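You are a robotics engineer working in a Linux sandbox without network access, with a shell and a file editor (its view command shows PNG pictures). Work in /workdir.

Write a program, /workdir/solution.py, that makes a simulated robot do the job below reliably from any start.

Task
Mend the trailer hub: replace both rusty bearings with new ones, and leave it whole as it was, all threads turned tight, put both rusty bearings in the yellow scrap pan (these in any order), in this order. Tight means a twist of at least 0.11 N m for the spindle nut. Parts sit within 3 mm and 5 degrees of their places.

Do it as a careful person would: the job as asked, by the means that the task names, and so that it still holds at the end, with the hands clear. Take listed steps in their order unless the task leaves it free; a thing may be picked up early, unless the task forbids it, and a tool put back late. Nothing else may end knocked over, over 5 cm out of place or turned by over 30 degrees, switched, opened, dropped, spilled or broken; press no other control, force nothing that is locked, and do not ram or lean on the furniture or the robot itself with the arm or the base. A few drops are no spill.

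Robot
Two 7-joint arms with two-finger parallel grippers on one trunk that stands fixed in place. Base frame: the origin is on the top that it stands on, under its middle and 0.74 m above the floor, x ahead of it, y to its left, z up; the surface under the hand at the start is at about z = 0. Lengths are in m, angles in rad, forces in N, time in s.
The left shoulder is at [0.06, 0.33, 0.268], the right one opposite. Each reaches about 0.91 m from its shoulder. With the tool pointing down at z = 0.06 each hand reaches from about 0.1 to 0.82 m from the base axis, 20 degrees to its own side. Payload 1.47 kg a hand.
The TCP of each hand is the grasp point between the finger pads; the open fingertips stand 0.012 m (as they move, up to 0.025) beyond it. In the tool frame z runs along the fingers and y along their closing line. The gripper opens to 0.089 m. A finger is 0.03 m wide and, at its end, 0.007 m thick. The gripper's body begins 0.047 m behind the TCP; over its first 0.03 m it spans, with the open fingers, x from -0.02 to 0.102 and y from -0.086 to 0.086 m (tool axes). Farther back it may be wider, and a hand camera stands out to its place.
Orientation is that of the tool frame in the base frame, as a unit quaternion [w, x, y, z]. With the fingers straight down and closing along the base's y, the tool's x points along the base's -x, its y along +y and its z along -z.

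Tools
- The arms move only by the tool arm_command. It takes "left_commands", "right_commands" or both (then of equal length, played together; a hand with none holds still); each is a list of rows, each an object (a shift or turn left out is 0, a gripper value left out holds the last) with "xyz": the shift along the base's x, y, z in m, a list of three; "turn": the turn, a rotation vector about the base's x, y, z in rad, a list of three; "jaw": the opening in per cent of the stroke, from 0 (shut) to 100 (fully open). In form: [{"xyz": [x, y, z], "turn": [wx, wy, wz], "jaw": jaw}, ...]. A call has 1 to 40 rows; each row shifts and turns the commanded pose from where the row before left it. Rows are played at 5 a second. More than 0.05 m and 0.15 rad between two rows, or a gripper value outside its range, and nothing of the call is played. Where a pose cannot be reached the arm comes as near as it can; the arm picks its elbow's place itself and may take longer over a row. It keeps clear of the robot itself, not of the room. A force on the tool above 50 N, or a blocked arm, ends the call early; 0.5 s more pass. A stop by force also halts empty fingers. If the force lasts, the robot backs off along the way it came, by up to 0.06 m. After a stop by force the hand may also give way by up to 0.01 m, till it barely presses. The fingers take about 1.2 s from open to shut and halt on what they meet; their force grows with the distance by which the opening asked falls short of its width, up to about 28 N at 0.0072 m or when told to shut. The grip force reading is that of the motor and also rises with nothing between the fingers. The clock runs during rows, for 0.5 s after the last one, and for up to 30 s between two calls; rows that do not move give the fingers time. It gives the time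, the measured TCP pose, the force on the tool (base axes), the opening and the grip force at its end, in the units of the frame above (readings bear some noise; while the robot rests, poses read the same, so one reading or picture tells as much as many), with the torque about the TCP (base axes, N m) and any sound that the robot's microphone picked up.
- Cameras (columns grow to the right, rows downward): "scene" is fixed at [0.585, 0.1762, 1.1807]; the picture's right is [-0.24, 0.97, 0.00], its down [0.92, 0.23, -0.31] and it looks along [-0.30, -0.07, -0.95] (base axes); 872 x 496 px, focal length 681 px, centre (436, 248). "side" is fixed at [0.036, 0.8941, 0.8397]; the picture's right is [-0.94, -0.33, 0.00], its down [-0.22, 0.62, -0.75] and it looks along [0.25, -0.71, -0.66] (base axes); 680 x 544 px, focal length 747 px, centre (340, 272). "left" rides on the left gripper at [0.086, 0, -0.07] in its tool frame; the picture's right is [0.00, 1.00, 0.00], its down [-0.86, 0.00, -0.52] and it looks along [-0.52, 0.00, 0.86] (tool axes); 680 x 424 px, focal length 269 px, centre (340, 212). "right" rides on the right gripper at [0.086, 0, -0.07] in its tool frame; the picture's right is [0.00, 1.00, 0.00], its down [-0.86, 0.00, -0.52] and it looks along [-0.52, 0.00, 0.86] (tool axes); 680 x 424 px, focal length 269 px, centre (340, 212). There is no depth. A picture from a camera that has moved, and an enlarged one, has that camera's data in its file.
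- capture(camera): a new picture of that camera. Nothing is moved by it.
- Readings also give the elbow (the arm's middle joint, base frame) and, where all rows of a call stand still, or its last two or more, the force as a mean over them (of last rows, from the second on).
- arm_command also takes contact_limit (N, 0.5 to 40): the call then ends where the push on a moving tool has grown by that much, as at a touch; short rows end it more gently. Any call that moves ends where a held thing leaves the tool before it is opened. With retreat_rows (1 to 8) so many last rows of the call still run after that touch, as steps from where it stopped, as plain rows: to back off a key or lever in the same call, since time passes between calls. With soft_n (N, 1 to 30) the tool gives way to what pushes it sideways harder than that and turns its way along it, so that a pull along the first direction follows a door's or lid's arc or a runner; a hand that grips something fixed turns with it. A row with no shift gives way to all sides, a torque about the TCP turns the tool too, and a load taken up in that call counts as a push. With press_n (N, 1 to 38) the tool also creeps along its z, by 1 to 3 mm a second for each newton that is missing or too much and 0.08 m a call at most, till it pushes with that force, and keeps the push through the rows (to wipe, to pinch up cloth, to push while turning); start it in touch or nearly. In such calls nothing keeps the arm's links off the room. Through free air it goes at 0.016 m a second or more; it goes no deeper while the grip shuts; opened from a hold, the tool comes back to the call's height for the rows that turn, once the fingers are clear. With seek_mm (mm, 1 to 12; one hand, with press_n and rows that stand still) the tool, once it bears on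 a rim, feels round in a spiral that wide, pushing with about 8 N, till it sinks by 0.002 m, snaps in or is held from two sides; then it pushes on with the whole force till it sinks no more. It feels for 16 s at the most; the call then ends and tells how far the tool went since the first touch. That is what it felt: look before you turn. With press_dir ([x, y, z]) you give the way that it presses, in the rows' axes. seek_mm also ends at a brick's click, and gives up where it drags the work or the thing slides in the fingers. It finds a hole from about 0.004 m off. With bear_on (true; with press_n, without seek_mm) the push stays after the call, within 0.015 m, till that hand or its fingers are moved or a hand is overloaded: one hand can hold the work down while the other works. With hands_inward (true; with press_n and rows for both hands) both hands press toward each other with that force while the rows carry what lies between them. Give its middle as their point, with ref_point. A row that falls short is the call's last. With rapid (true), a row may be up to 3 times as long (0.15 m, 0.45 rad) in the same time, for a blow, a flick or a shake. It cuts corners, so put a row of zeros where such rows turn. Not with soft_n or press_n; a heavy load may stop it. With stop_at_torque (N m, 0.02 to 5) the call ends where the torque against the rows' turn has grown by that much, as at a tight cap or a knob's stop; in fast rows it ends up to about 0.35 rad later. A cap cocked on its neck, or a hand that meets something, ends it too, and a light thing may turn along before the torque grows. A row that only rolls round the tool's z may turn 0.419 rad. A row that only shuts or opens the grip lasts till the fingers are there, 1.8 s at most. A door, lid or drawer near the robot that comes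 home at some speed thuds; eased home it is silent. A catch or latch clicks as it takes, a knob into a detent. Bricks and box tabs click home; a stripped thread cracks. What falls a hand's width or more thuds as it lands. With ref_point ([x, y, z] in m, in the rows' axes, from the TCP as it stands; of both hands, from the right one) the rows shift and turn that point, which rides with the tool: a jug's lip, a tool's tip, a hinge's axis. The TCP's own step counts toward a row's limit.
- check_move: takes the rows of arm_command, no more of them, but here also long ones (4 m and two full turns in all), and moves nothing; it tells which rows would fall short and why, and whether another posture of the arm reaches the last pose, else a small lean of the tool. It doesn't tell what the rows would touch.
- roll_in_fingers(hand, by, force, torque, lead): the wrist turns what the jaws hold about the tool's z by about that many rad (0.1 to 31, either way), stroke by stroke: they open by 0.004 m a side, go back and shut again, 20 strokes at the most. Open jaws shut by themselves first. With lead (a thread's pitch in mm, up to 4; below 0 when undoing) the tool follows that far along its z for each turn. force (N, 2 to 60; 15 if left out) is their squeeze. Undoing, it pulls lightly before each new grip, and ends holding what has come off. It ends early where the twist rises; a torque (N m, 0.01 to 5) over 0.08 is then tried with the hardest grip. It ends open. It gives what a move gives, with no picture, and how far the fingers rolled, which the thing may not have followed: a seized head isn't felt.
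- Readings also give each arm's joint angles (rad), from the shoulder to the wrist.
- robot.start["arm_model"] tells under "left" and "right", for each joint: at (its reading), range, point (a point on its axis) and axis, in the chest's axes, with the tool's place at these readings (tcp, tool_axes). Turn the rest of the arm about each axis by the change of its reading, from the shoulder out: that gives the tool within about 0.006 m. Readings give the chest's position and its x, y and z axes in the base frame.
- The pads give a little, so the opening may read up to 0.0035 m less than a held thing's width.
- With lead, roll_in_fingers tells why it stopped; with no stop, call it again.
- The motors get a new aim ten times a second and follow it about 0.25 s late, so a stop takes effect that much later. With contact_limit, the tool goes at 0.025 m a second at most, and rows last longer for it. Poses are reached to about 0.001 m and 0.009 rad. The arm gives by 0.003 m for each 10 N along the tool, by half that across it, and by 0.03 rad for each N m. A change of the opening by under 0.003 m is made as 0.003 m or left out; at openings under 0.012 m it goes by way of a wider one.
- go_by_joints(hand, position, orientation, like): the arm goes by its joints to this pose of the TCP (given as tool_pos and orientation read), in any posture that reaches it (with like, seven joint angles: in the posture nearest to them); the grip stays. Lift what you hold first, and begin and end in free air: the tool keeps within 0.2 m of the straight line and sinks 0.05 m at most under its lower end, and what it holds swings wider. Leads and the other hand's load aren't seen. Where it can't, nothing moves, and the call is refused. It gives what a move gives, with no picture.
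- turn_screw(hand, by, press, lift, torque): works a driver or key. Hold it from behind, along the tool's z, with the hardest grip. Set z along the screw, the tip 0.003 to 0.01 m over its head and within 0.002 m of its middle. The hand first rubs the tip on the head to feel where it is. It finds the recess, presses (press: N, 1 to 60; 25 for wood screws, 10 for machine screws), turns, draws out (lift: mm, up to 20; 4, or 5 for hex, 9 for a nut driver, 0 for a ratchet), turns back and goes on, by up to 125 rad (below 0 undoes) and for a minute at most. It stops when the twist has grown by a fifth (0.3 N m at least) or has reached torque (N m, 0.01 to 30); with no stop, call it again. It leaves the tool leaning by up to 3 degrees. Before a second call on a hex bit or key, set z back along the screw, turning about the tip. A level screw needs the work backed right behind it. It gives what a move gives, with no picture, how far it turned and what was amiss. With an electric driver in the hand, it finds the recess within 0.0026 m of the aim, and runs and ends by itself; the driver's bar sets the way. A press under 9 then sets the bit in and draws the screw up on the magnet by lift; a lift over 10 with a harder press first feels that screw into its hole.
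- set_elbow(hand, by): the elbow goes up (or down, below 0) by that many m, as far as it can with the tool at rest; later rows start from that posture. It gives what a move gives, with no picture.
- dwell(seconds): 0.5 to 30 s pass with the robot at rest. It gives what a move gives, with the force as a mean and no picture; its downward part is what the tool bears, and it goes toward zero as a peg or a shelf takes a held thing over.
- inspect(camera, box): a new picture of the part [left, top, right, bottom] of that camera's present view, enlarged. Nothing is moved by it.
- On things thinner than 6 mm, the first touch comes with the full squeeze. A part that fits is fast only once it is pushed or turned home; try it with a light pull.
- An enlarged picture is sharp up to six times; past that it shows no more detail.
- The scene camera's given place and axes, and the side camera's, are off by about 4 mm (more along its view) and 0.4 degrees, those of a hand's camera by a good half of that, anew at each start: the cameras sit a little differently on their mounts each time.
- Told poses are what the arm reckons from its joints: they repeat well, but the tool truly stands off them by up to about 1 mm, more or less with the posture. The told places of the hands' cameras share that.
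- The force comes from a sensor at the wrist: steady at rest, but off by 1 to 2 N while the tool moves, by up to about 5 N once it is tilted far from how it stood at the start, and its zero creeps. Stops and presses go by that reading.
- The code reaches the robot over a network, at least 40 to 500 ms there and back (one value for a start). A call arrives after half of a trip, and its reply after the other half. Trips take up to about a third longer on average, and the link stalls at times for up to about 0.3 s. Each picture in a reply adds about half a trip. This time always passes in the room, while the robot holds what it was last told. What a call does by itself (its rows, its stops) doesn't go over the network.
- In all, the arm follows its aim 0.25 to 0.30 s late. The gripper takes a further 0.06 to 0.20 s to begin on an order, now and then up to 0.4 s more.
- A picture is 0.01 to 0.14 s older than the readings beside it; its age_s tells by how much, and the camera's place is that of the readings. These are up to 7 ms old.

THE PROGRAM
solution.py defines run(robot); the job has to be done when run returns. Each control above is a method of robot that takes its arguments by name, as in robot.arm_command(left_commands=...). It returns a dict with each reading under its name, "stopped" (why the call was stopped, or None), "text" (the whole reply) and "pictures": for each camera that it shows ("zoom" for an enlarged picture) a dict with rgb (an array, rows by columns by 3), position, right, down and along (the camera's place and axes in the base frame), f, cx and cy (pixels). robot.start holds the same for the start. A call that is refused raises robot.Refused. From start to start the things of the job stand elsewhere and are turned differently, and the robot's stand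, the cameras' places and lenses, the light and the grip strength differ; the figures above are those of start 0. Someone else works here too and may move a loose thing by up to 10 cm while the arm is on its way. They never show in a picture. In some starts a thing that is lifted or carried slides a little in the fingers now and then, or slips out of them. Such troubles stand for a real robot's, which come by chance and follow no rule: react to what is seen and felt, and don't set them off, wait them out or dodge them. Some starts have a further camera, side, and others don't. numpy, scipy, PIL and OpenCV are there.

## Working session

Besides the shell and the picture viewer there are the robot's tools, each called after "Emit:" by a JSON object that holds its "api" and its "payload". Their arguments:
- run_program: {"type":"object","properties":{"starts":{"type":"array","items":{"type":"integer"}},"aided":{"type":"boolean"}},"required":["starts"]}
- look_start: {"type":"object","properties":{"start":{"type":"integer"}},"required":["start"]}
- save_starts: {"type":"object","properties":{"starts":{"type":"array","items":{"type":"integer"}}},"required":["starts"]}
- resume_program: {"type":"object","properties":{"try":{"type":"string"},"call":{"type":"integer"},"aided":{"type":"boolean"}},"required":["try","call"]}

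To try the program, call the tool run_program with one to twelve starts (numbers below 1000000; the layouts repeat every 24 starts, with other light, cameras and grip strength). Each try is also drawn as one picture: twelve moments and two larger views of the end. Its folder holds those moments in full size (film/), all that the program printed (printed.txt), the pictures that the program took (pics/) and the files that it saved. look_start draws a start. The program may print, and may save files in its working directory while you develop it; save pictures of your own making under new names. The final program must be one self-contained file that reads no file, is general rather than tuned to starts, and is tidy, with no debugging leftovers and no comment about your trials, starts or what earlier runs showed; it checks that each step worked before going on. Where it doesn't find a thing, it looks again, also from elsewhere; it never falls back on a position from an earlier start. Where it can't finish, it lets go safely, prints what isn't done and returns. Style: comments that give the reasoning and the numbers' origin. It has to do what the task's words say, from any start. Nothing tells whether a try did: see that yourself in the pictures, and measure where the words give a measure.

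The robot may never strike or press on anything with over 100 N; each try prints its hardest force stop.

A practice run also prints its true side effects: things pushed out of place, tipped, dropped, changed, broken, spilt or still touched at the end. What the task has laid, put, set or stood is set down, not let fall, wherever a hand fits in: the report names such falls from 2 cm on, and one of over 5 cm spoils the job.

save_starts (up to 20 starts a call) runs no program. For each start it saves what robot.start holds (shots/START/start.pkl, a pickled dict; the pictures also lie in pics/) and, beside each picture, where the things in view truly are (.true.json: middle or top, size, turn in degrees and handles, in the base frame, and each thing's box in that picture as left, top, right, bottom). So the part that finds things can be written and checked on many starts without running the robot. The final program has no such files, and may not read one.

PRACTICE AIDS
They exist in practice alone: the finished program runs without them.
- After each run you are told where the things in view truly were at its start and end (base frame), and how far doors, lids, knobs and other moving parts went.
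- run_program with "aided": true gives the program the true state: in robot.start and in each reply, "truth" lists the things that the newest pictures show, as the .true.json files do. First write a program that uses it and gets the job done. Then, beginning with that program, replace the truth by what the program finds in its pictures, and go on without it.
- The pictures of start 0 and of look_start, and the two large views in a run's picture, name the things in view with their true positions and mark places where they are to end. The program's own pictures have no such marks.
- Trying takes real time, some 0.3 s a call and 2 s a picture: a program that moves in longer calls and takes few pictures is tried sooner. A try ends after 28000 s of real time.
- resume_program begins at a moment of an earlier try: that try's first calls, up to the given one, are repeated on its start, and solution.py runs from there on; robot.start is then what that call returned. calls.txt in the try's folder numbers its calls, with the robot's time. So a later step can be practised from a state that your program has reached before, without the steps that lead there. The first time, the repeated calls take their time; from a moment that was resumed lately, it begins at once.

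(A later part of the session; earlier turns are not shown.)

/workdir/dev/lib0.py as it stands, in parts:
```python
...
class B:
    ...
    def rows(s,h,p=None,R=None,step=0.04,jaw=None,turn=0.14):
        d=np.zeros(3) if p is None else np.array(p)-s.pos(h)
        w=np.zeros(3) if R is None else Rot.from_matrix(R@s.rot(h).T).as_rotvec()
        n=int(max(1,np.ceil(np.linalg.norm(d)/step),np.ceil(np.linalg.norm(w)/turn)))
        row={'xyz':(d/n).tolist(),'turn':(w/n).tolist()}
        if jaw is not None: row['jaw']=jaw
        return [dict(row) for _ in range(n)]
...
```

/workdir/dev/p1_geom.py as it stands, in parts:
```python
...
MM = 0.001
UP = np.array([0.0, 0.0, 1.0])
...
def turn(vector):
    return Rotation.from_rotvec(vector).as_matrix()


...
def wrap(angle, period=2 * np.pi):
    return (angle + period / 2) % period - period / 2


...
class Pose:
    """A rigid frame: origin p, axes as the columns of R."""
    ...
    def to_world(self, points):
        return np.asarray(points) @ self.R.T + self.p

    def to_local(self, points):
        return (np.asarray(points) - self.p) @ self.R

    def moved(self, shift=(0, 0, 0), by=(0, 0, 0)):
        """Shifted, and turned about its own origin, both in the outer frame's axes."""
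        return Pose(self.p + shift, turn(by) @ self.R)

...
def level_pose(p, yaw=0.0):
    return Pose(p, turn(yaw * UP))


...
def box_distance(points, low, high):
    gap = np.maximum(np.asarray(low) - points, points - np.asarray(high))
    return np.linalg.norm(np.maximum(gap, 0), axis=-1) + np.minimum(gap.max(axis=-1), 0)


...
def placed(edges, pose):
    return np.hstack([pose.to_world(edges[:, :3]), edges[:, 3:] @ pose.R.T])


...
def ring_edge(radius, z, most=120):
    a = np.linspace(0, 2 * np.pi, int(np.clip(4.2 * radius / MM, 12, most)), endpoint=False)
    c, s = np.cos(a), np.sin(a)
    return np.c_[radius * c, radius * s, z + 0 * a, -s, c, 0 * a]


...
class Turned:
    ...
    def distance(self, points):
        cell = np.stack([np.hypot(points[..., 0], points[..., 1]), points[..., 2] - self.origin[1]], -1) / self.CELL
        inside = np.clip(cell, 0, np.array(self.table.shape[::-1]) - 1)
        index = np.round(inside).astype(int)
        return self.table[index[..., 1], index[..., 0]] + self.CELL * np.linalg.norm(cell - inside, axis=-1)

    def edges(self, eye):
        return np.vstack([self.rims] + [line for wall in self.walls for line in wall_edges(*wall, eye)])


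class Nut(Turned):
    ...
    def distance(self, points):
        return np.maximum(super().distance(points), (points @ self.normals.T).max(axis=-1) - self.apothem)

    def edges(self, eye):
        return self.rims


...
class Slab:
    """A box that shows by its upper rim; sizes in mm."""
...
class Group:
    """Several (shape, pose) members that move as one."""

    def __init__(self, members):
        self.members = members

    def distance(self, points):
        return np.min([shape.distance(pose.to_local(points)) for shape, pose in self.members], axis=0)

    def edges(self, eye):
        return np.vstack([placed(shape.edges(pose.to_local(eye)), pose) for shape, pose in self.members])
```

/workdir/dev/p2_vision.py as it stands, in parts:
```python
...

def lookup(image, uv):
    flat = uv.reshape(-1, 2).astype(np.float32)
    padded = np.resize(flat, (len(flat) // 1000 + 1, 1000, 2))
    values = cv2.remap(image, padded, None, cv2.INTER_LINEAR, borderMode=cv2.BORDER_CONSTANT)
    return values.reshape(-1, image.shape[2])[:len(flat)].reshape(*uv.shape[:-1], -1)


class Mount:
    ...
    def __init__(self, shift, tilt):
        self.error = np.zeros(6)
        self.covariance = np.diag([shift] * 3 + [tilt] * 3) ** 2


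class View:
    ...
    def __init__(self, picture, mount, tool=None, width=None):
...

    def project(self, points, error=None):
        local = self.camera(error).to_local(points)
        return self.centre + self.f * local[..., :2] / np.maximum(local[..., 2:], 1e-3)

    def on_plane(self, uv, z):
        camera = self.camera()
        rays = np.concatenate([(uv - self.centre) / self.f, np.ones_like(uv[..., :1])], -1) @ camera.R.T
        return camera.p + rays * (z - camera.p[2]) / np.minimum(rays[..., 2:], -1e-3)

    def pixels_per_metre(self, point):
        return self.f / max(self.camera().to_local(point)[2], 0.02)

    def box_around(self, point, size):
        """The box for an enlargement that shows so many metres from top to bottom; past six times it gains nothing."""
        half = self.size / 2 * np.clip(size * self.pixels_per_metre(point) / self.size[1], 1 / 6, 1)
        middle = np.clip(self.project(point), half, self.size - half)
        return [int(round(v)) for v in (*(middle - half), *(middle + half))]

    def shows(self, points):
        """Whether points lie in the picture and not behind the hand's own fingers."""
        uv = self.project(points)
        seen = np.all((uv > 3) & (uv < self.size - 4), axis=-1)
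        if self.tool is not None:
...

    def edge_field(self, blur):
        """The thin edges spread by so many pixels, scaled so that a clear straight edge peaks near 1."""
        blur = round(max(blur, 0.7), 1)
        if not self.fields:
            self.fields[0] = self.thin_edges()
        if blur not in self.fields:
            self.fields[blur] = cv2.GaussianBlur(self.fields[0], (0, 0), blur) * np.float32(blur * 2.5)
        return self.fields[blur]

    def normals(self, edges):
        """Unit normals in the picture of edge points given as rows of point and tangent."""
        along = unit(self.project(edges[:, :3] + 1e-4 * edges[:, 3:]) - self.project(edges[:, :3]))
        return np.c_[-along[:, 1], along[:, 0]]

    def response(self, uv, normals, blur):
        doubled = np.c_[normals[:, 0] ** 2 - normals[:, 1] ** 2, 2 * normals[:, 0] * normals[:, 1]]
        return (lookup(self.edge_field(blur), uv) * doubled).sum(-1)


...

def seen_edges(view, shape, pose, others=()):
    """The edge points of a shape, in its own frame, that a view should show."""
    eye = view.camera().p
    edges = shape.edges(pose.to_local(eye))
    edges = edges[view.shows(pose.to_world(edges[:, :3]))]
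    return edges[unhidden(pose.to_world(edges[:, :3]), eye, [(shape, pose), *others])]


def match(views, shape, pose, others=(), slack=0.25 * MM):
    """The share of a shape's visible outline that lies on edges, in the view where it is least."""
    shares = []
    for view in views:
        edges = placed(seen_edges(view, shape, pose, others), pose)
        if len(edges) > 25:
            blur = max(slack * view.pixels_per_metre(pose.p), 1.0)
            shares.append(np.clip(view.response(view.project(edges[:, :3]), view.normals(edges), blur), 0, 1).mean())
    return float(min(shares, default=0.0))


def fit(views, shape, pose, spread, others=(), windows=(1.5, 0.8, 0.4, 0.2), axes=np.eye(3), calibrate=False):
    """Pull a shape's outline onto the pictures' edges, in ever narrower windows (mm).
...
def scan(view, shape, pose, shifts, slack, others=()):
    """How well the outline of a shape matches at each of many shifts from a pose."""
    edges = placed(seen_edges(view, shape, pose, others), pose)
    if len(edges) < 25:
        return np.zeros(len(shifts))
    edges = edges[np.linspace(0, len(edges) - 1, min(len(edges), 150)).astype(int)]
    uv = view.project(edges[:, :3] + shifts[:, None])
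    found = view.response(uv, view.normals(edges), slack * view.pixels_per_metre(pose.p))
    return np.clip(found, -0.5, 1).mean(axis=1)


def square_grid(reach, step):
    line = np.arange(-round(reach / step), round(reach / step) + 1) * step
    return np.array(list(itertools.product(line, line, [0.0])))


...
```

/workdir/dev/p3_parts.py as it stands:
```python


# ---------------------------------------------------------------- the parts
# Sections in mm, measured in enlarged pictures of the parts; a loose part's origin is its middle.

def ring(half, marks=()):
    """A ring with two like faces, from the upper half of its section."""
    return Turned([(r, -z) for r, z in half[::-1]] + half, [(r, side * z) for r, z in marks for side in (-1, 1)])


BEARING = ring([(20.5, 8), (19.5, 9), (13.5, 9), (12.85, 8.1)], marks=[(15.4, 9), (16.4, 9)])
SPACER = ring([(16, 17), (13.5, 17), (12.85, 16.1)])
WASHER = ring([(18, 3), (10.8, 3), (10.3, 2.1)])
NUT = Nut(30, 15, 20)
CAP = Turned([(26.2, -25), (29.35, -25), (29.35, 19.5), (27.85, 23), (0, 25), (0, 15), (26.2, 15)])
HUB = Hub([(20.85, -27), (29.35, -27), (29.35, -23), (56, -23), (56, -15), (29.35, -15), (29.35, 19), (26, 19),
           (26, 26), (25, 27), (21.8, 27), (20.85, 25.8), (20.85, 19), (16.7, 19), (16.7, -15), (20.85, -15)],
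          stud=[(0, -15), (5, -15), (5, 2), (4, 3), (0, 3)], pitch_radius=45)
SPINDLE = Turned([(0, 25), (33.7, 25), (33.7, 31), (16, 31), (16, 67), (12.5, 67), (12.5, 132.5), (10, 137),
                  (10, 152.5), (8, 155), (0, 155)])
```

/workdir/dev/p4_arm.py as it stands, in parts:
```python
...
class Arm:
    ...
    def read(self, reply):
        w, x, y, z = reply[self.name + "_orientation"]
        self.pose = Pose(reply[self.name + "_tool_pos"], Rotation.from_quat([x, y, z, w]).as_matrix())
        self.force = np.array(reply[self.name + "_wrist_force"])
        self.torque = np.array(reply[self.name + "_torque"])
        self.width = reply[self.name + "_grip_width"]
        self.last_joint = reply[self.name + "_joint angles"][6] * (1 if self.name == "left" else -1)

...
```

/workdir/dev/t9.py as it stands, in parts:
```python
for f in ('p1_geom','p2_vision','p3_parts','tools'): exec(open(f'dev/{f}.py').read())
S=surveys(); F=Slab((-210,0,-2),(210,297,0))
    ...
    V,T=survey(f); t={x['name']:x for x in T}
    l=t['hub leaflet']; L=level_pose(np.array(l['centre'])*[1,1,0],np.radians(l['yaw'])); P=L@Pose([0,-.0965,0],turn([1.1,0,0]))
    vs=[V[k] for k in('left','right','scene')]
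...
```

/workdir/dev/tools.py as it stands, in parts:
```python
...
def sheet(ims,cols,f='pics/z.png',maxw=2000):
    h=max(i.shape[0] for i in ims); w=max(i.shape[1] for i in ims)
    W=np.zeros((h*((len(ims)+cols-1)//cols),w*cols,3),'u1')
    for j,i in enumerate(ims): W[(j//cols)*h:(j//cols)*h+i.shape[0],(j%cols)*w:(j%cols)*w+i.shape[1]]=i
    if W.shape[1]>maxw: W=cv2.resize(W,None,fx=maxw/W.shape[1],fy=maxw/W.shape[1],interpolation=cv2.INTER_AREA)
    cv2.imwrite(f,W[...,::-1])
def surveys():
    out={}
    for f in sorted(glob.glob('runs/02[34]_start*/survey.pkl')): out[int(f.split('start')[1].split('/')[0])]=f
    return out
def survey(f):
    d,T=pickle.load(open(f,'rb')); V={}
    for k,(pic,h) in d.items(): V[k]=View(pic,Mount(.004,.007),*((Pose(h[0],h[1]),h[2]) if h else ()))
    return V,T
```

View /workdir/pics/z.png

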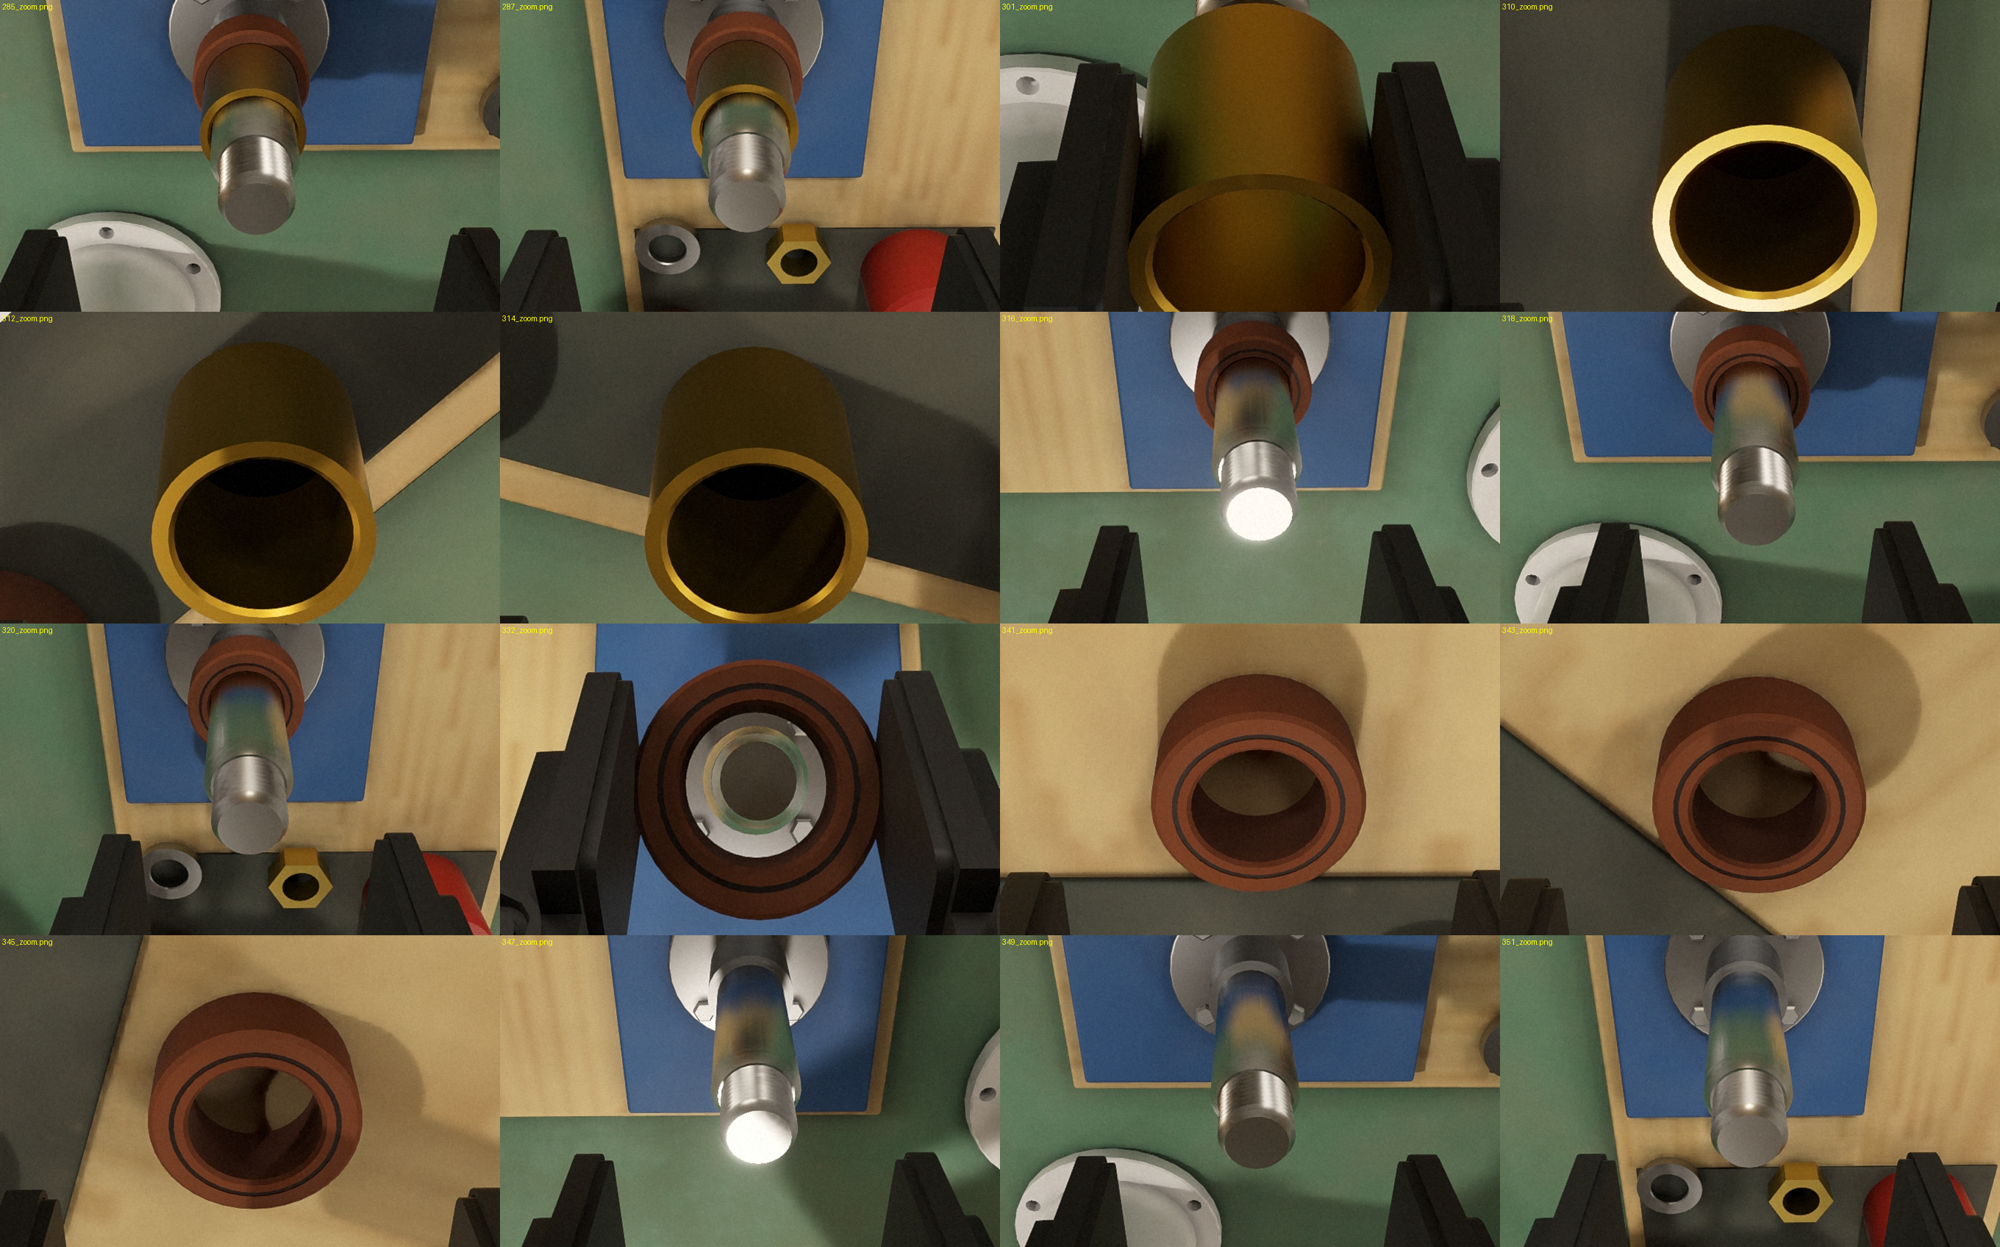

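```bash
cd /workdir; python3 - <<'E'
s=open('dev/p1_geom.py').read()
s=s.replace('''    def __init__(self, members):
        self.members = members
''','''    def __init__(self, members):
        self.members = members

    @property
    def surface(self):
        return np.vstack([pose.to_world(shape.surface) for shape, pose in self.members])
''')
open('dev/p1_geom.py','w').write(s)

s=open('dev/p2_vision.py').read()
s=s.replace('''    def project(self, points, error=None):
        local = self.camera(error).to_local(points)
        return self.centre + self.f * local[..., :2] / np.maximum(local[..., 2:], 1e-3)
''','''    def project(self, points, error=None):
        local = self.camera(error).to_local(points)
        return self.centre + self.f * local[..., :2] / np.maximum(local[..., 2:], 1e-3)

    def painted(self, paint):
        """Which pixels have one of the colours RED, YELLOW, DARK or PALE."""
        hue, saturation, value = cv2.split(cv2.cvtColor(cv2.blur(self.rgb, (3, 3)), cv2.COLOR_RGB2HSV))
        colour = np.dstack([wrap(2.0 * hue, 360), saturation / 255, value / np.median(value)])
        return np.all((colour >= paint[0]) & (colour <= paint[1]), axis=2).astype(np.uint8)

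    def share_of(self, paint, points):
        """The share of the points in view that have a colour."""
        points = points[self.shows(points)]
        return lookup(self.painted(paint)[..., None], self.project(points)).mean() if len(points) else 0.0

    def patches(self, paint, z, least):
        """The middles, on the level z, of the largest patches of a colour that cover so many square metres."""
        _, _, stats, middles = cv2.connectedComponentsWithStats(cv2.erode(self.painted(paint), np.ones((3, 3))))
        found = [(area / self.pixels_per_metre(p) ** 2, p)
                 for area, p in zip(stats[1:, 4], self.on_plane(middles[1:], z)) if on_table(p)]
        return [p for area, p in sorted(found, key=lambda patch: -patch[0])[:3] if area > least]
''')
s=s.replace('''def lookup(image, uv):''','''# The least and most hue (degrees), saturation and brightness (as a share of the picture's median).
RED = ((-25, 0.5, 0.2), (27, 1, 9))         # the cap, and rust
YELLOW = ((32, 0.55, 0.6), (60, 1, 9))      # the pan; the board's wood stays under a saturation of 0.5
DARK = ((-180, 0, 0.3), (180, 0.35, 0.72))  # the mat
PALE = ((-180, 0, 1.15), (180, 0.28, 9))    # the leaflet

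TABLE = np.array([(0.0, -0.66), (0.74, 0.66)])  # the part of the top ahead of the trunk that the hands reach


def on_table(points):
    return box_distance(points[..., :2], *TABLE) <= 0


def lookup(image, uv):''')
s=s.replace('''    edges = edges[np.linspace(0, len(edges) - 1, min(len(edges), 150)).astype(int)]
    uv = view.project(edges[:, :3] + shifts[:, None])
    found = view.response(uv, view.normals(edges), slack * view.pixels_per_metre(pose.p))
''','''    edges = edges[np.linspace(0, len(edges) - 1, min(len(edges), 120)).astype(int)]
    camera = view.camera()
    x, y, z = np.float32(camera.to_local(edges[:, :3]).T)[:, None] + np.float32(shifts @ camera.R).T[..., None]
    uv = np.dstack([x, y]) * (view.f / np.maximum(z, 1e-3))[..., None] + np.float32(view.centre)
    found = view.response(uv, view.normals(edges), slack * view.pixels_per_metre(pose.p))
''')
s=s.replace('''        return (lookup(self.edge_field(blur), uv) * doubled).sum(-1)''','''        found = lookup(self.edge_field(blur), uv)
        return found[..., 0] * np.float32(doubled[:, 0]) + found[..., 1] * np.float32(doubled[:, 1])''')
open('dev/p2_vision.py','w').write(s)

s=open('dev/p3_parts.py').read()
s+='''
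# The larger things have their origin on the table.
PLATE = Slab((-60, -80, 15), (60, 80, 25))
PLANK = Slab((-110, -340, 0), (110, 340, 15))
MAT = Slab((-100, -138, 15), (100, 130, 17))    # on the plank, with the stand beyond its +y edge
BOARD = Group([(PLANK, Pose()), (MAT, Pose())])
PAN_FLOOR = Slab((-50, -70, 0), (50, 70, 4))
PAN = Group([(PAN_FLOOR, Pose())]
            + [(wall, level_pose((0, 0, 0), yaw)) for yaw in (0, np.pi)
               for wall in (Slab((51, -75, 0), (55, 75, 28)), Slab((-55, 71, 0), (55, 75, 28)))])
SHEET = Slab((0, -210, -2), (297, 210, 0))      # A3, on a prop that leans it back at 60 degrees
LEAFLET = Group([(SHEET, Pose([-0.06, 0, 0.008], turn([0, -np.pi / 3, 0]))),
                 (Slab((-60, -170, 0), (130, 170, 4)), Pose())][:1])
'''
open('dev/p3_parts.py','w').write(s)
E
cat > dev/p5_search.py <<'E'


# ---------------------------------------------------------------- searching

def find_fixture(views, shape, paint, painted, reach, yaw_step, period=2 * np.pi, others=()):
    """Find a thing that stands flat on the table by its colour, then by its outline; None if it does not show.

    painted: points of it, in its own frame, that have the colour. reach: how far their middle may be from a patch's.
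    """
    middle, step = painted.mean(axis=0), reach / 12
    shifts = square_grid(reach, step)
    least = np.prod(np.ptp(painted[:, :2], axis=0)) / 6
    best, best_score = None, 0.25
    for view in views:
        for patch in view.patches(paint, middle[2], least):
            tries = []
            for yaw in np.arange(0, period, yaw_step):
                pose = level_pose(patch - turn(yaw * UP) @ middle, yaw)
                scores = scan(view, shape, pose, shifts, 0.7 * step, others)
                tries.append((scores.max(), pose.moved(shifts[np.argmax(scores)])))
            for _, pose in sorted(tries, key=lambda t: -t[0])[:4]:
                pose = fit([view], shape, pose, [step, step, 0, 0, 0, yaw_step], others, (step / MM, 3, 1.5))
                score = match([view], shape, pose, others, 1.5 * MM) * view.share_of(paint, pose.to_world(painted))
                if score > best_score:
                    best, best_score = pose, score
    SCORES.append(best_score)
    return best
E
cat > dev/t10.py <<'E'
for f in ('p1_geom','p2_vision','p3_parts','p5_search','tools'): exec(open(f'dev/{f}.py').read())
import time
SCORES=[]
S=surveys()
STAND=Group([(PLATE,Pose()),(SPINDLE,Pose()),(HUB,Pose([0,0,.1])),(CAP,Pose([0,0,.144]))])
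keys=sys.argv[1].split(',')
for s,f in list(S.items()):
    V,T=survey(f); t={x['name']:x for x in T}; vs=[V[k] for k in keys]; y=t['dust cap']['centre'][1]
    out=[]; t0=time.time()
    def rep(n,q,p,yaw,per): out.append(f"{n} "+("NONE" if q is None else f"{np.round((q.p-p)[:2]*1000).astype(int)} {np.degrees(wrap(q.yaw-yaw,per)):.0f}")+f" s{SCORES[-1]:.2f} t{time.time()-t0:.0f}")
    st=find_fixture(vs,STAND,RED,ring_edge(.02,.169)[:,:3],.03,.17,np.pi); rep('stand',st,[.24,y,0],0,np.pi)
    q=find_fixture(vs,PAN,YELLOW,PAN_FLOOR.surface[::97],.03,.17,np.pi); rep('pan',q,[.54,y-.52,0],0,np.pi)
    q=find_fixture(vs,BOARD,DARK,MAT.surface[::97],.06,.035,np.pi); rep('board',q,[.28,y-.25,0],0,np.pi)
    q=find_fixture(vs,LEAFLET,PALE,LEAFLET.surface[::97],.12,.07)
    if 'hub leaflet' in t:
        l=t['hub leaflet']; yaw=np.radians(l['yaw']+90); rep('leaf',q,level_pose(l['centre'],yaw).to_world([-.037,0,0]),yaw,2*np.pi)
    print(s,' | '.join(out),flush=True)
E
(timeout 550 python3 dev/t10.py left,right > /tmp/a.txt 2>&1 &  timeout 550 python3 dev/t10.py scene > /tmp/b.txt 2>&1; wait); cat /tmp/a.txt /tmp/b.txt
```

```text
24 stand [ 0 -1] 0 s0.49 t5 | pan [-5  2] -0 s0.47 t7 | board [-5  2] -0 s0.73 t15 | leaf [ 1 -2] 1 s0.54 t19
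25 stand [4 0] -1 s0.52 t9 | pan [-4  0] -0 s0.56 t11 | board [-3 -2] 0 s0.53 t17 | leaf [ 6 -4] 1 s0.50 t21
26 stand [1 3] -0 s0.51 t8 | pan [3 0] -0 s0.49 t10 | board [ 1 -1] 0 s0.61 t16 | leaf [2 7] -0 s0.52 t20
27 stand [-2 -1] 2 s0.60 t5 | pan [-2  0] -0 s0.45 t7 | board [ 0 -1] 0 s0.74 t13 | leaf [0 0] 0 s0.66 t17
28 stand [ 5 -1] -0 s0.55 t8 | pan [1 1] -0 s0.46 t10 | board [2 2] 0 s0.62 t16 | leaf [ 5 -1] 1 s0.59 t20
29 stand [ 6 -3] -1 s0.52 t10 | pan [ 3 -1] -1 s0.56 t12 | board [3 0] -0 s0.63 t19 | leaf [ 4 -4] 1 s0.65 t21
30 stand [1 0] -1 s0.58 t7 | pan [-4 -6] -1 s0.51 t9 | board [0 0] -0 s0.64 t16 | leaf [ 1 -1] 0 s0.60 t20
31 stand [ 0 -1] -0 s0.59 t9 | pan [2 2] -0 s0.60 t11 | board [1 0] 0 s0.62 t17 | leaf [ 1 -1] 1 s0.57 t21
32 stand [3 1] -1 s0.59 t8 | pan [ 6 -2] -0 s0.56 t9 | board [2 0] -0 s0.70 t16 | leaf [3 0] 0 s0.64 t19
33 stand [-1  0] 1 s0.61 t7 | pan [-1  3] -0 s0.60 t9 | board [ 0 -1] 0 s0.73 t15 | leaf [0 2] 0 s0.65 t18
34 stand [-2 -1] -0 s0.54 t8 | pan [-1 -2] 0 s0.52 t10 | board [-1 -2] 0 s0.64 t17 | leaf [-1  0] 1 s0.58 t21
35 stand [1 1] -1 s0.57 t9 | pan [ 4 -2] -0 s0.51 t11 | board [ 1 -1] -0 s0.60 t19 | leaf [1 1] 0 s0.56 t21
36 stand [3 3] -0 s0.57 t9 | pan [ 3 -2] -0 s0.57 t11 | board [ 2 -3] 0 s0.66 t20 | leaf [3 2] 1 s0.62 t23
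37 stand [0 0] -1 s0.57 t9 | pan [7 3] -1 s0.49 t10 | board [-1  0] -0 s0.64 t19 | leaf [ 0 -1] -0 s0.64 t22
38 stand [1 0] -0 s0.59 t8 | pan [-2  4] -0 s0.56 t10 | board [-3  5] 0 s0.54 t16 | leaf [2 5] -1 s0.53 t18
39 stand [ 0 -2] -0 s0.57 t7 | pan [-5  0] 0 s0.53 t8 | board [-5 -4] 0 s0.61 t15 | leaf [ 1 -2] 0 s0.63 t17
41 stand [ 0 -1] -1 s0.55 t9 | pan [2 0] -0 s0.57 t11 | board [3 0] -0 s0.64 t16 | leaf [ 0 -1] 0 s0.65 t19
42 stand [ 1 -4] 0 s0.43 t4 | pan [ 0 -1] 0 s0.56 t6 | board [ 0 -4] 0 s0.69 t13 | leaf [-162 -998] 91 s0.69 t17
44 stand [1 1] -0 s0.59 t8 | pan [-2 -4] -0 s0.54 t9 | board [-1  1] -0 s0.73 t16 | leaf [1 0] 0 s0.64 t19
46 stand [3 0] -0 s0.57 t7 | pan [5 1] -0 s0.56 t9 | board [4 1] 0 s0.65 t13 | leaf [ 3 -2] 1 s0.61 t15
47 stand [-3  2] -0 s0.62 t7 | pan [-1  4] -0 s0.53 t9 | board [-3  3] -0 s0.65 t16 | leaf [-1  1] -1 s0.62 t20
24 stand [ 0 -3] 0 s0.59 t5 | pan [ 2 -1] 1 s0.60 t6 | board [ 0 -3] 0 s0.72 t11 | leaf [ 3 -2] 0 s0.42 t12
25 stand [-6  9] -0 s0.69 t13 | pan [-10  13] -0 s0.47 t14 | board [-7  9] -0 s0.67 t18 | leaf [174  19] 180 s0.73 t21
26 stand [-11   2] -0 s0.35 t9 | pan [-14   6] 0 s0.53 t10 | board [-11   3] 0 s0.59 t14 | leaf NONE s0.25 t17
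27 stand [9 4] 0 s0.42 t12 | pan [ 8 -2] -0 s0.51 t13 | board [ 8 -1] -0 s0.62 t17 | leaf NONE s0.25 t19
28 stand [3 6] -0 s0.63 t9 | pan [4 7] 0 s0.58 t10 | board [3 6] 0 s0.80 t14 | leaf [4 5] 1 s0.34 t16
29 stand [-5 -6] -0 s0.61 t13 | pan [-9 -9] -1 s0.47 t13 | board [-7 -8] -0 s0.74 t18 | leaf [ 155 -130] -180 s0.54 t21
30 stand [1 3] 0 s0.45 t7 | pan [-3  7] -0 s0.52 t8 | board [1 3] -0 s0.74 t12 | leaf [4 3] -0 s0.46 t14
31 stand [-4  5] -0 s0.67 t12 | pan [-9 13] -0 s0.49 t13 | board [-5 -2] 0 s0.62 t17 | leaf [173   9] -180 s0.73 t19
32 stand [-6  5] -1 s0.56 t12 | pan [-7  3] -0 s0.52 t13 | board [-7  3] 0 s0.72 t16 | leaf [-6  4] 0 s0.44 t18
33 stand [8 5] -1 s0.50 t11 | pan [2 5] -1 s0.50 t12 | board [ 6 -4] -0 s0.66 t16 | leaf [7 3] -1 s0.31 t18
34 stand [-5 -1] 0 s0.38 t13 | pan [-4 -1] 1 s0.48 t14 | board [-4 -2] 0 s0.71 t16 | leaf [-1  0] 1 s0.32 t19
35 stand [-3  1] 0 s0.65 t7 | pan [-3  2] -0 s0.57 t7 | board [-3  1] 0 s0.75 t12 | leaf [ 0 -1] 1 s0.40 t13
36 stand [0 4] -1 s0.62 t15 | pan [-5  2] -1 s0.51 t16 | board [-3  3] -0 s0.66 t18 | leaf [  60 -145] 179 s0.34 t21
37 stand [-1 -5] -0 s0.49 t12 | pan [-2 -8] -0 s0.53 t13 | board [-2 -7] -0 s0.82 t18 | leaf [-1 -7] 0 s0.48 t20
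38 stand [1 5] 0 s0.62 t12 | pan [-1 13] -0 s0.50 t12 | board [2 6] 0 s0.62 t17 | leaf [177  47] 180 s0.60 t19
39 stand [ 3 -7] -0 s0.43 t8 | pan [ 0 -2] -1 s0.51 t8 | board [ 3 -6] 0 s0.63 t12 | leaf [ 5 -5] -0 s0.38 t14
41 stand [1 3] -0 s0.40 t8 | pan [1 4] 0 s0.53 t9 | board [1 2] 0 s0.73 t13 | leaf [5 3] 1 s0.40 t15
42 stand NONE s0.25 t4 | pan [-9  3] 0 s0.45 t5 | board NONE s0.25 t7 | leaf [-2 -2] -0 s0.27 t8
44 stand [ 7 -5] -0 s0.48 t11 | pan [ 6 -3] -0 s0.52 t12 | board [ 7 -5] -0 s0.77 t18 | leaf [-507 -563] -5 s0.45 t20
46 stand [9 5] 0 s0.49 t13 | pan [8 6] 0 s0.54 t14 | board [9 5] -0 s0.74 t19 | leaf [12  3] 1 s0.35 t21
47 stand [-2  4] 0 s0.54 t11 | pan [-3 10] -0 s0.49 t12 | board [-2  5] 0 s0.72 t15 | leaf [0 5] -0 s0.44 t18
```

```bash
cd /workdir; python3 - <<'E'
s=open('dev/p2_vision.py').read()
s=s.replace('''def seen_edges(view, shape, pose, others=()):
    """The edge points of a shape, in its own frame, that a view should show."""
    eye = view.camera().p
    edges = shape.edges(pose.to_local(eye))
    edges = edges[view.shows(pose.to_world(edges[:, :3]))]
''','''def thinned(rows, most):
    return rows[np.linspace(0, len(rows) - 1, min(len(rows), most)).round().astype(int)]


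def seen_edges(view, shape, pose, others=(), most=1200):
    """The edge points of a shape, in its own frame, that a view should show."""
    eye = view.camera().p
    edges = thinned(shape.edges(pose.to_local(eye)), most)
    edges = edges[view.shows(pose.to_world(edges[:, :3]))]
''')
s=s.replace('''    edges = placed(seen_edges(view, shape, pose, others), pose)
    if len(edges) < 25:
        return np.zeros(len(shifts))
    edges = edges[np.linspace(0, len(edges) - 1, min(len(edges), 120)).astype(int)]
''','''    edges = placed(thinned(seen_edges(view, shape, pose, others, 320), 120), pose)
    if len(edges) < 20:
        return np.zeros(len(shifts))
''')
s=s.replace('''    def edge_field(self, blur):''','''    def busy(self, points, radius):
        """How much edge there is within a radius (m) around each point."""
        self.edge_field(1)
        size = int(2 * radius * self.pixels_per_metre(points.mean(axis=0)))
        return lookup(cv2.blur(np.linalg.norm(self.fields[0], axis=2), (size, size))[..., None], self.project(points))[:, 0]

    def edge_field(self, blur):''')
open('dev/p2_vision.py','w').write(s)
s=open('dev/p3_parts.py').read()
s=s[:s.index('SHEET =')]+'''# An A3 sheet on a prop that leans it back at 60 degrees.
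LEAFLET = Group([(Slab((0, -210, -2), (297, 210, 0)), Pose([-0.06, 0, 0.008], turn([0, -np.pi / 3, 0])))])
'''
open('dev/p3_parts.py','w').write(s)
E
cat > dev/p5_search.py <<'E'


# ---------------------------------------------------------------- searching

def find_fixture(views, shape, paint, painted, reach, yaws):
    """Find a thing that stands flat on the table by its colour, then by its outline; None if it does not show.

    painted: points of it, in its own frame, that have the colour. reach: how far their middle may be from a patch's.
    """
    painted = thinned(painted, 200)
    middle, step = painted.mean(axis=0), reach / 12
    shifts = square_grid(reach, step)
    best, best_score = None, 0.25
    for view in views:
        for patch in view.patches(paint, middle[2], np.prod(np.ptp(painted[:, :2], axis=0)) / 6):
            tries = []
            for yaw in yaws:
                pose = level_pose(patch - turn(yaw * UP) @ middle, yaw)
                scores = scan(view, shape, pose, shifts, 0.7 * step)
                tries.append((scores.max(), pose.moved(shifts[np.argmax(scores)])))
            for _, pose in sorted(tries, key=lambda t: -t[0])[:2]:
                pose = fit([view], shape, pose, [step, step, 0, 0, 0, yaws[1] - yaws[0]], windows=(step / MM, 3, 1.5))
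                score = match([view], shape, pose, slack=1.5 * MM) * view.share_of(paint, pose.to_world(painted))
                if score > best_score and on_table(pose.p):
                    best, best_score = pose, score
    return best


class Relief:
    """The height of whatever stands on the table, in cells of 2 mm."""

    CELL, CORNER, SIZE = 2 * MM, np.array([-0.3, -1.0]), np.array([650, 1000])

    def __init__(self, bodies, margin=0.0):
        self.heights = np.zeros(self.SIZE, np.float32)
        for shape, pose in bodies:
            points = pose.to_world(shape.surface)
            np.maximum.at(self.heights, self.cells(points), points[:, 2].astype(np.float32))
        size = 2 * int(round(margin / self.CELL)) + 1
        self.heights = cv2.dilate(self.heights, cv2.getStructuringElement(cv2.MORPH_ELLIPSE, (size, size)))

    def cells(self, points):
        return tuple(np.clip(((points[:, :2] - self.CORNER) / self.CELL).astype(int), 0, self.SIZE - 1).T)

    def under(self, points):
        return self.heights[self.cells(points)]

    def gap(self, points):
        """How far the points could sink before the first of them touches."""
        return float((points[:, 2] - self.under(points)).min())


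def attitudes(part):
    """The ways in which a part may have come to lie: flat, on an edge or on its side, and upside down if that shows."""
    tilts = (0, 0.4, 0.8, 1.2, np.pi / 2) + (() if part.reversible else (2.2, np.pi))
    for tilt in tilts:
        headings = np.arange(0, 2 * np.pi, np.pi / 6) if 0 < tilt < np.pi else [0.0]
        spins = np.arange(0, part.period, np.pi / 12 if len(headings) == 1 else np.pi / 6) if part.period else [0.0]
        for heading_, spin in itertools.product(headings, spins):
            yield turn(heading_ * UP) @ turn([0, tilt, 0]) @ turn(spin * UP)


def sightings(view, part, middle, ground, others):
    """Where a picture of the table around a point may show a part, as (score, pose), the best first."""
    spots = middle * [1, 1, 0] + square_grid(0.18, 2.5 * MM)
    spots[:, 2] = ground.under(spots)
    spots = spots[view.shows(spots) & on_table(spots)]
    for shape, pose in others:
        spots = spots[shape.distance(pose.to_local(spots + 0.01 * UP)) > 5 * MM]
    if not len(spots):
        return []
    # Most of the table is bare, so only the spots with most edges around them are tried.
    spots = spots[np.argsort(-view.busy(spots + part.shape.top * UP, part.shape.radius))[:2500]]
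    tries = []
    for tile in np.unique(np.floor(spots[:, :2] / 0.12), axis=0):
        near = spots[np.all(np.floor(spots[:, :2] / 0.12) == tile, axis=1)]
        for R in attitudes(part):
            pose = Pose(near.mean(axis=0) - (part.shape.surface @ R[2]).min() * UP, R)
            scores = scan(view, part.shape, pose, near - near.mean(axis=0), 1.2 * MM)
            tries.append((scores.max(), pose.moved(near[np.argmax(scores)] - near.mean(axis=0))))
    found = []
    for _, pose in sorted(tries, key=lambda t: -t[0]):
        if len(found) < 8 and sum(np.linalg.norm(pose.p - other.p) < 0.02 for _, other in found) < 3:
            pose = fit([view], part.shape, pose, part.spread(3 * MM, 1 * MM, 0.2 if pose.tilt else 0.02), windows=(2, 1.2, 0.7))
            found.append((match([view], part.shape, pose, others, 0.5 * MM), pose))
    return sorted(found, key=lambda t: -t[0])
E
cat > dev/t11.py <<'E'
for f in ('p1_geom','p2_vision','p3_parts','p5_search','tools'): exec(open(f'dev/{f}.py').read())
import time
class P:
    shape=BEARING; reversible=True; period=0
    def spread(s,a,b,c): return [a,a,b,c,c,0]
S=surveys()
STAND=Group([(PLATE,Pose()),(SPINDLE,Pose()),(HUB,Pose([0,0,.1])),(CAP,Pose([0,0,.144]))])
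cam=sys.argv[1]
for s,f in list(S.items()):
    V,T=survey(f); t={x['name']:x for x in T}; y=t['dust cap']['centre'][1]
    B=[x for x in T if 'bearing' in x['name']]; G=Relief([(BOARD,Pose([.28,y-.25,0]))]); t0=time.time(); out=[]
    for yy in (-.27,-.07,.13):
        v=V[cam,yy]; F=sightings(v,P(),np.array([.26,yy,0]),G,[(STAND,Pose([.24,y,0]))]); o=[]; fp=0
        for b in B:
            c=np.array(b['centre'])
            if abs(c[1]-yy)<.11:
                h=[(sc,q) for sc,q in F if np.linalg.norm(q.p-c)<.025]
                o.append(f"{h[0][0]:.2f} t{np.degrees(h[0][1].tilt):.0f}/{b['tilt']}" if h else f"MISS{c}")
        fp=max([sc for sc,q in F if all(np.linalg.norm(q.p-b['centre'])>.025 for b in B)],default=0)
        out.append(' '.join(o)+f" fp{fp:.2f}")
    print(s,' | '.join(out),f"{time.time()-t0:.0f}s",flush=True)
E
(timeout 550 python3 dev/t11.py hand > /tmp/a.txt 2>&1 &  timeout 550 python3 dev/t11.py scene > /tmp/b.txt 2>&1; wait); cat /tmp/a.txt /tmp/b.txt
```

```text
24 0.64 t0/0 fp0.48 |  fp0.78 | 0.49 t29/0 fp0.76 6s
25 0.59 t0/0 fp0.79 | 0.57 t0/0 0.56 t0/0 fp0.75 |  fp0.38 8s
26  fp0.69 | 0.60 t11/0 0.52 t25/0 fp0.64 |  fp0.83 8s
27 0.52 t39/38 fp0.50 |  fp0.75 | 0.62 t0/0 fp0.75 10s
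28 MISS[ 0.159 -0.278  0.018] fp0.76 | 0.54 t12/0 fp0.75 |  fp0.77 8s
29  fp0.59 | 0.48 t57/46 0.53 t32/0 fp0.77 |  fp0.81 8s
30 0.51 t0/0 0.55 t0/0 fp0.45 |  fp0.78 |  fp0.76 6s
31 0.60 t0/0 fp0.48 | 0.59 t0/0 0.60 t0/0 fp0.49 |  fp0.79 9s
32 0.61 t10/0 fp0.44 | 0.56 t0/0 fp0.53 |  fp0.54 9s
33  fp0.53 | 0.64 t0/0 fp0.74 | 0.59 t0/0 fp0.80 9s
34 0.64 t15/0 fp0.71 | 0.70 t1/5 fp0.73 |  fp0.85 9s
35 MISS[ 0.16  -0.234  0.019] fp0.47 | 0.49 t0/0 fp0.59 |  fp0.62 8s
36 0.60 t0/0 fp0.77 |  fp0.71 | 0.56 t0/0 fp0.76 7s
37 0.54 t0/0 0.53 t0/0 fp0.40 |  fp0.52 |  fp0.77 6s
38 0.66 t1/0 fp0.45 | 0.59 t0/0 0.66 t19/0 fp0.54 |  fp0.73 6s
39 MISS[ 0.159 -0.259  0.018] fp0.78 | 0.54 t0/0 fp0.70 | 0.54 t0/0 fp0.76 8s
41 0.58 t0/0 fp0.57 | 0.57 t1/0 fp0.71 |  fp0.80 6s
42 0.59 t0/0 fp0.43 | MISS[0.161 0.005 0.02 ] 0.66 t0/0 fp0.69 |  fp0.76 8s
44 0.56 t0/0 fp0.73 | MISS[ 0.159 -0.005  0.018] fp0.72 |  fp0.74 6s
46 0.55 t0/0 fp0.47 | 0.43 t37/32 fp0.72 |  fp0.79 7s
47 0.55 t0/0 fp0.78 | 0.56 t27/0 fp0.72 |  fp0.56 7s
24 0.65 t0/0 fp0.52 |  fp0.48 | 0.66 t16/0 fp0.49 8s
25 0.70 t0/0 fp0.61 | 0.67 t0/0 0.67 t0/0 fp0.51 |  fp0.82 7s
26  fp0.54 | 0.68 t9/0 0.72 t9/0 fp0.44 |  fp0.50 7s
27 0.61 t40/38 fp0.52 |  fp0.49 | 0.68 t7/0 fp0.52 7s
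28 0.59 t38/36 fp0.38 | 0.67 t15/0 fp0.44 |  fp0.54 8s
29  fp0.48 | 0.68 t45/46 0.60 t18/0 fp0.56 |  fp0.63 6s
30 0.68 t9/0 0.60 t1/0 fp0.35 |  fp0.40 |  fp0.46 5s
31 0.65 t0/0 fp0.51 | 0.66 t0/0 0.65 t0/0 fp0.50 |  fp0.75 5s
32 0.69 t0/0 fp0.54 | 0.73 t14/0 fp0.72 |  fp0.74 7s
33  fp0.56 | 0.62 t16/0 fp0.40 | 0.66 t14/0 fp0.80 7s
34 0.68 t8/0 fp0.45 | 0.61 t11/5 fp0.46 |  fp0.59 6s
35 0.65 t37/36 fp0.55 | 0.68 t1/0 fp0.47 |  fp0.62 7s
36 0.69 t1/0 fp0.51 |  fp0.75 | 0.74 t13/0 fp0.76 6s
37 0.65 t12/0 0.65 t2/0 fp0.30 |  fp0.53 |  fp0.48 6s
38 0.61 t0/0 fp0.51 | 0.65 t0/0 0.61 t0/0 fp0.42 |  fp0.48 7s
39 0.65 t35/35 fp0.40 | 0.73 t14/0 fp0.46 | 0.71 t13/0 fp0.55 6s
41 0.61 t9/0 fp0.47 | 0.64 t4/0 fp0.45 |  fp0.48 8s
42 0.59 t1/0 fp0.39 | 0.63 t40/40 0.60 t0/0 fp0.47 |  fp0.38 6s
44 0.62 t4/0 fp0.51 | 0.59 t37/36 fp0.57 |  fp0.45 8s
46 0.64 t12/0 fp0.61 | 0.67 t32/32 fp0.59 |  fp0.51 7s
47 0.62 t0/0 fp0.49 | 0.63 t11/0 fp0.44 |  fp0.72 7s
```

```bash
cd /workdir; cat > dev/t12.py <<'E'
exec(open('dev/t11.py').read().split('cam=sys')[0])
ims=[]
for s,cam,yy in ((24,'hand',-.07),(28,'hand',-.27),(26,'hand',.13),(25,'scene',.13),(44,'hand',-.07),(35,'hand',-.27)):
    V,T=survey(S[s]); t={x['name']:x for x in T}; y=t['dust cap']['centre'][1]; G=Relief([(BOARD,Pose([.28,y-.25,0]))])
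    v=V[cam,yy]; F=sightings(v,P(),np.array([.26,yy,0]),G,[(STAND,Pose([.24,y,0]))])
    im=v.rgb.copy()
    for sc,q in F:
        for u in v.project(q.to_world(seen_edges(v,BEARING,q)[:,:3])): cv2.circle(im,(int(u[0]),int(u[1])),0,(0,255,0))
        cv2.putText(im,f"{sc:.2f}",tuple(np.clip(v.project(q.p),[0,10],v.size-[40,0]).astype(int)),0,.5,(255,0,0),1)
    ims.append(im[:424,:680])
sheet(ims,3)
E
python3 dev/t12.py
```

```text
(no output)
```

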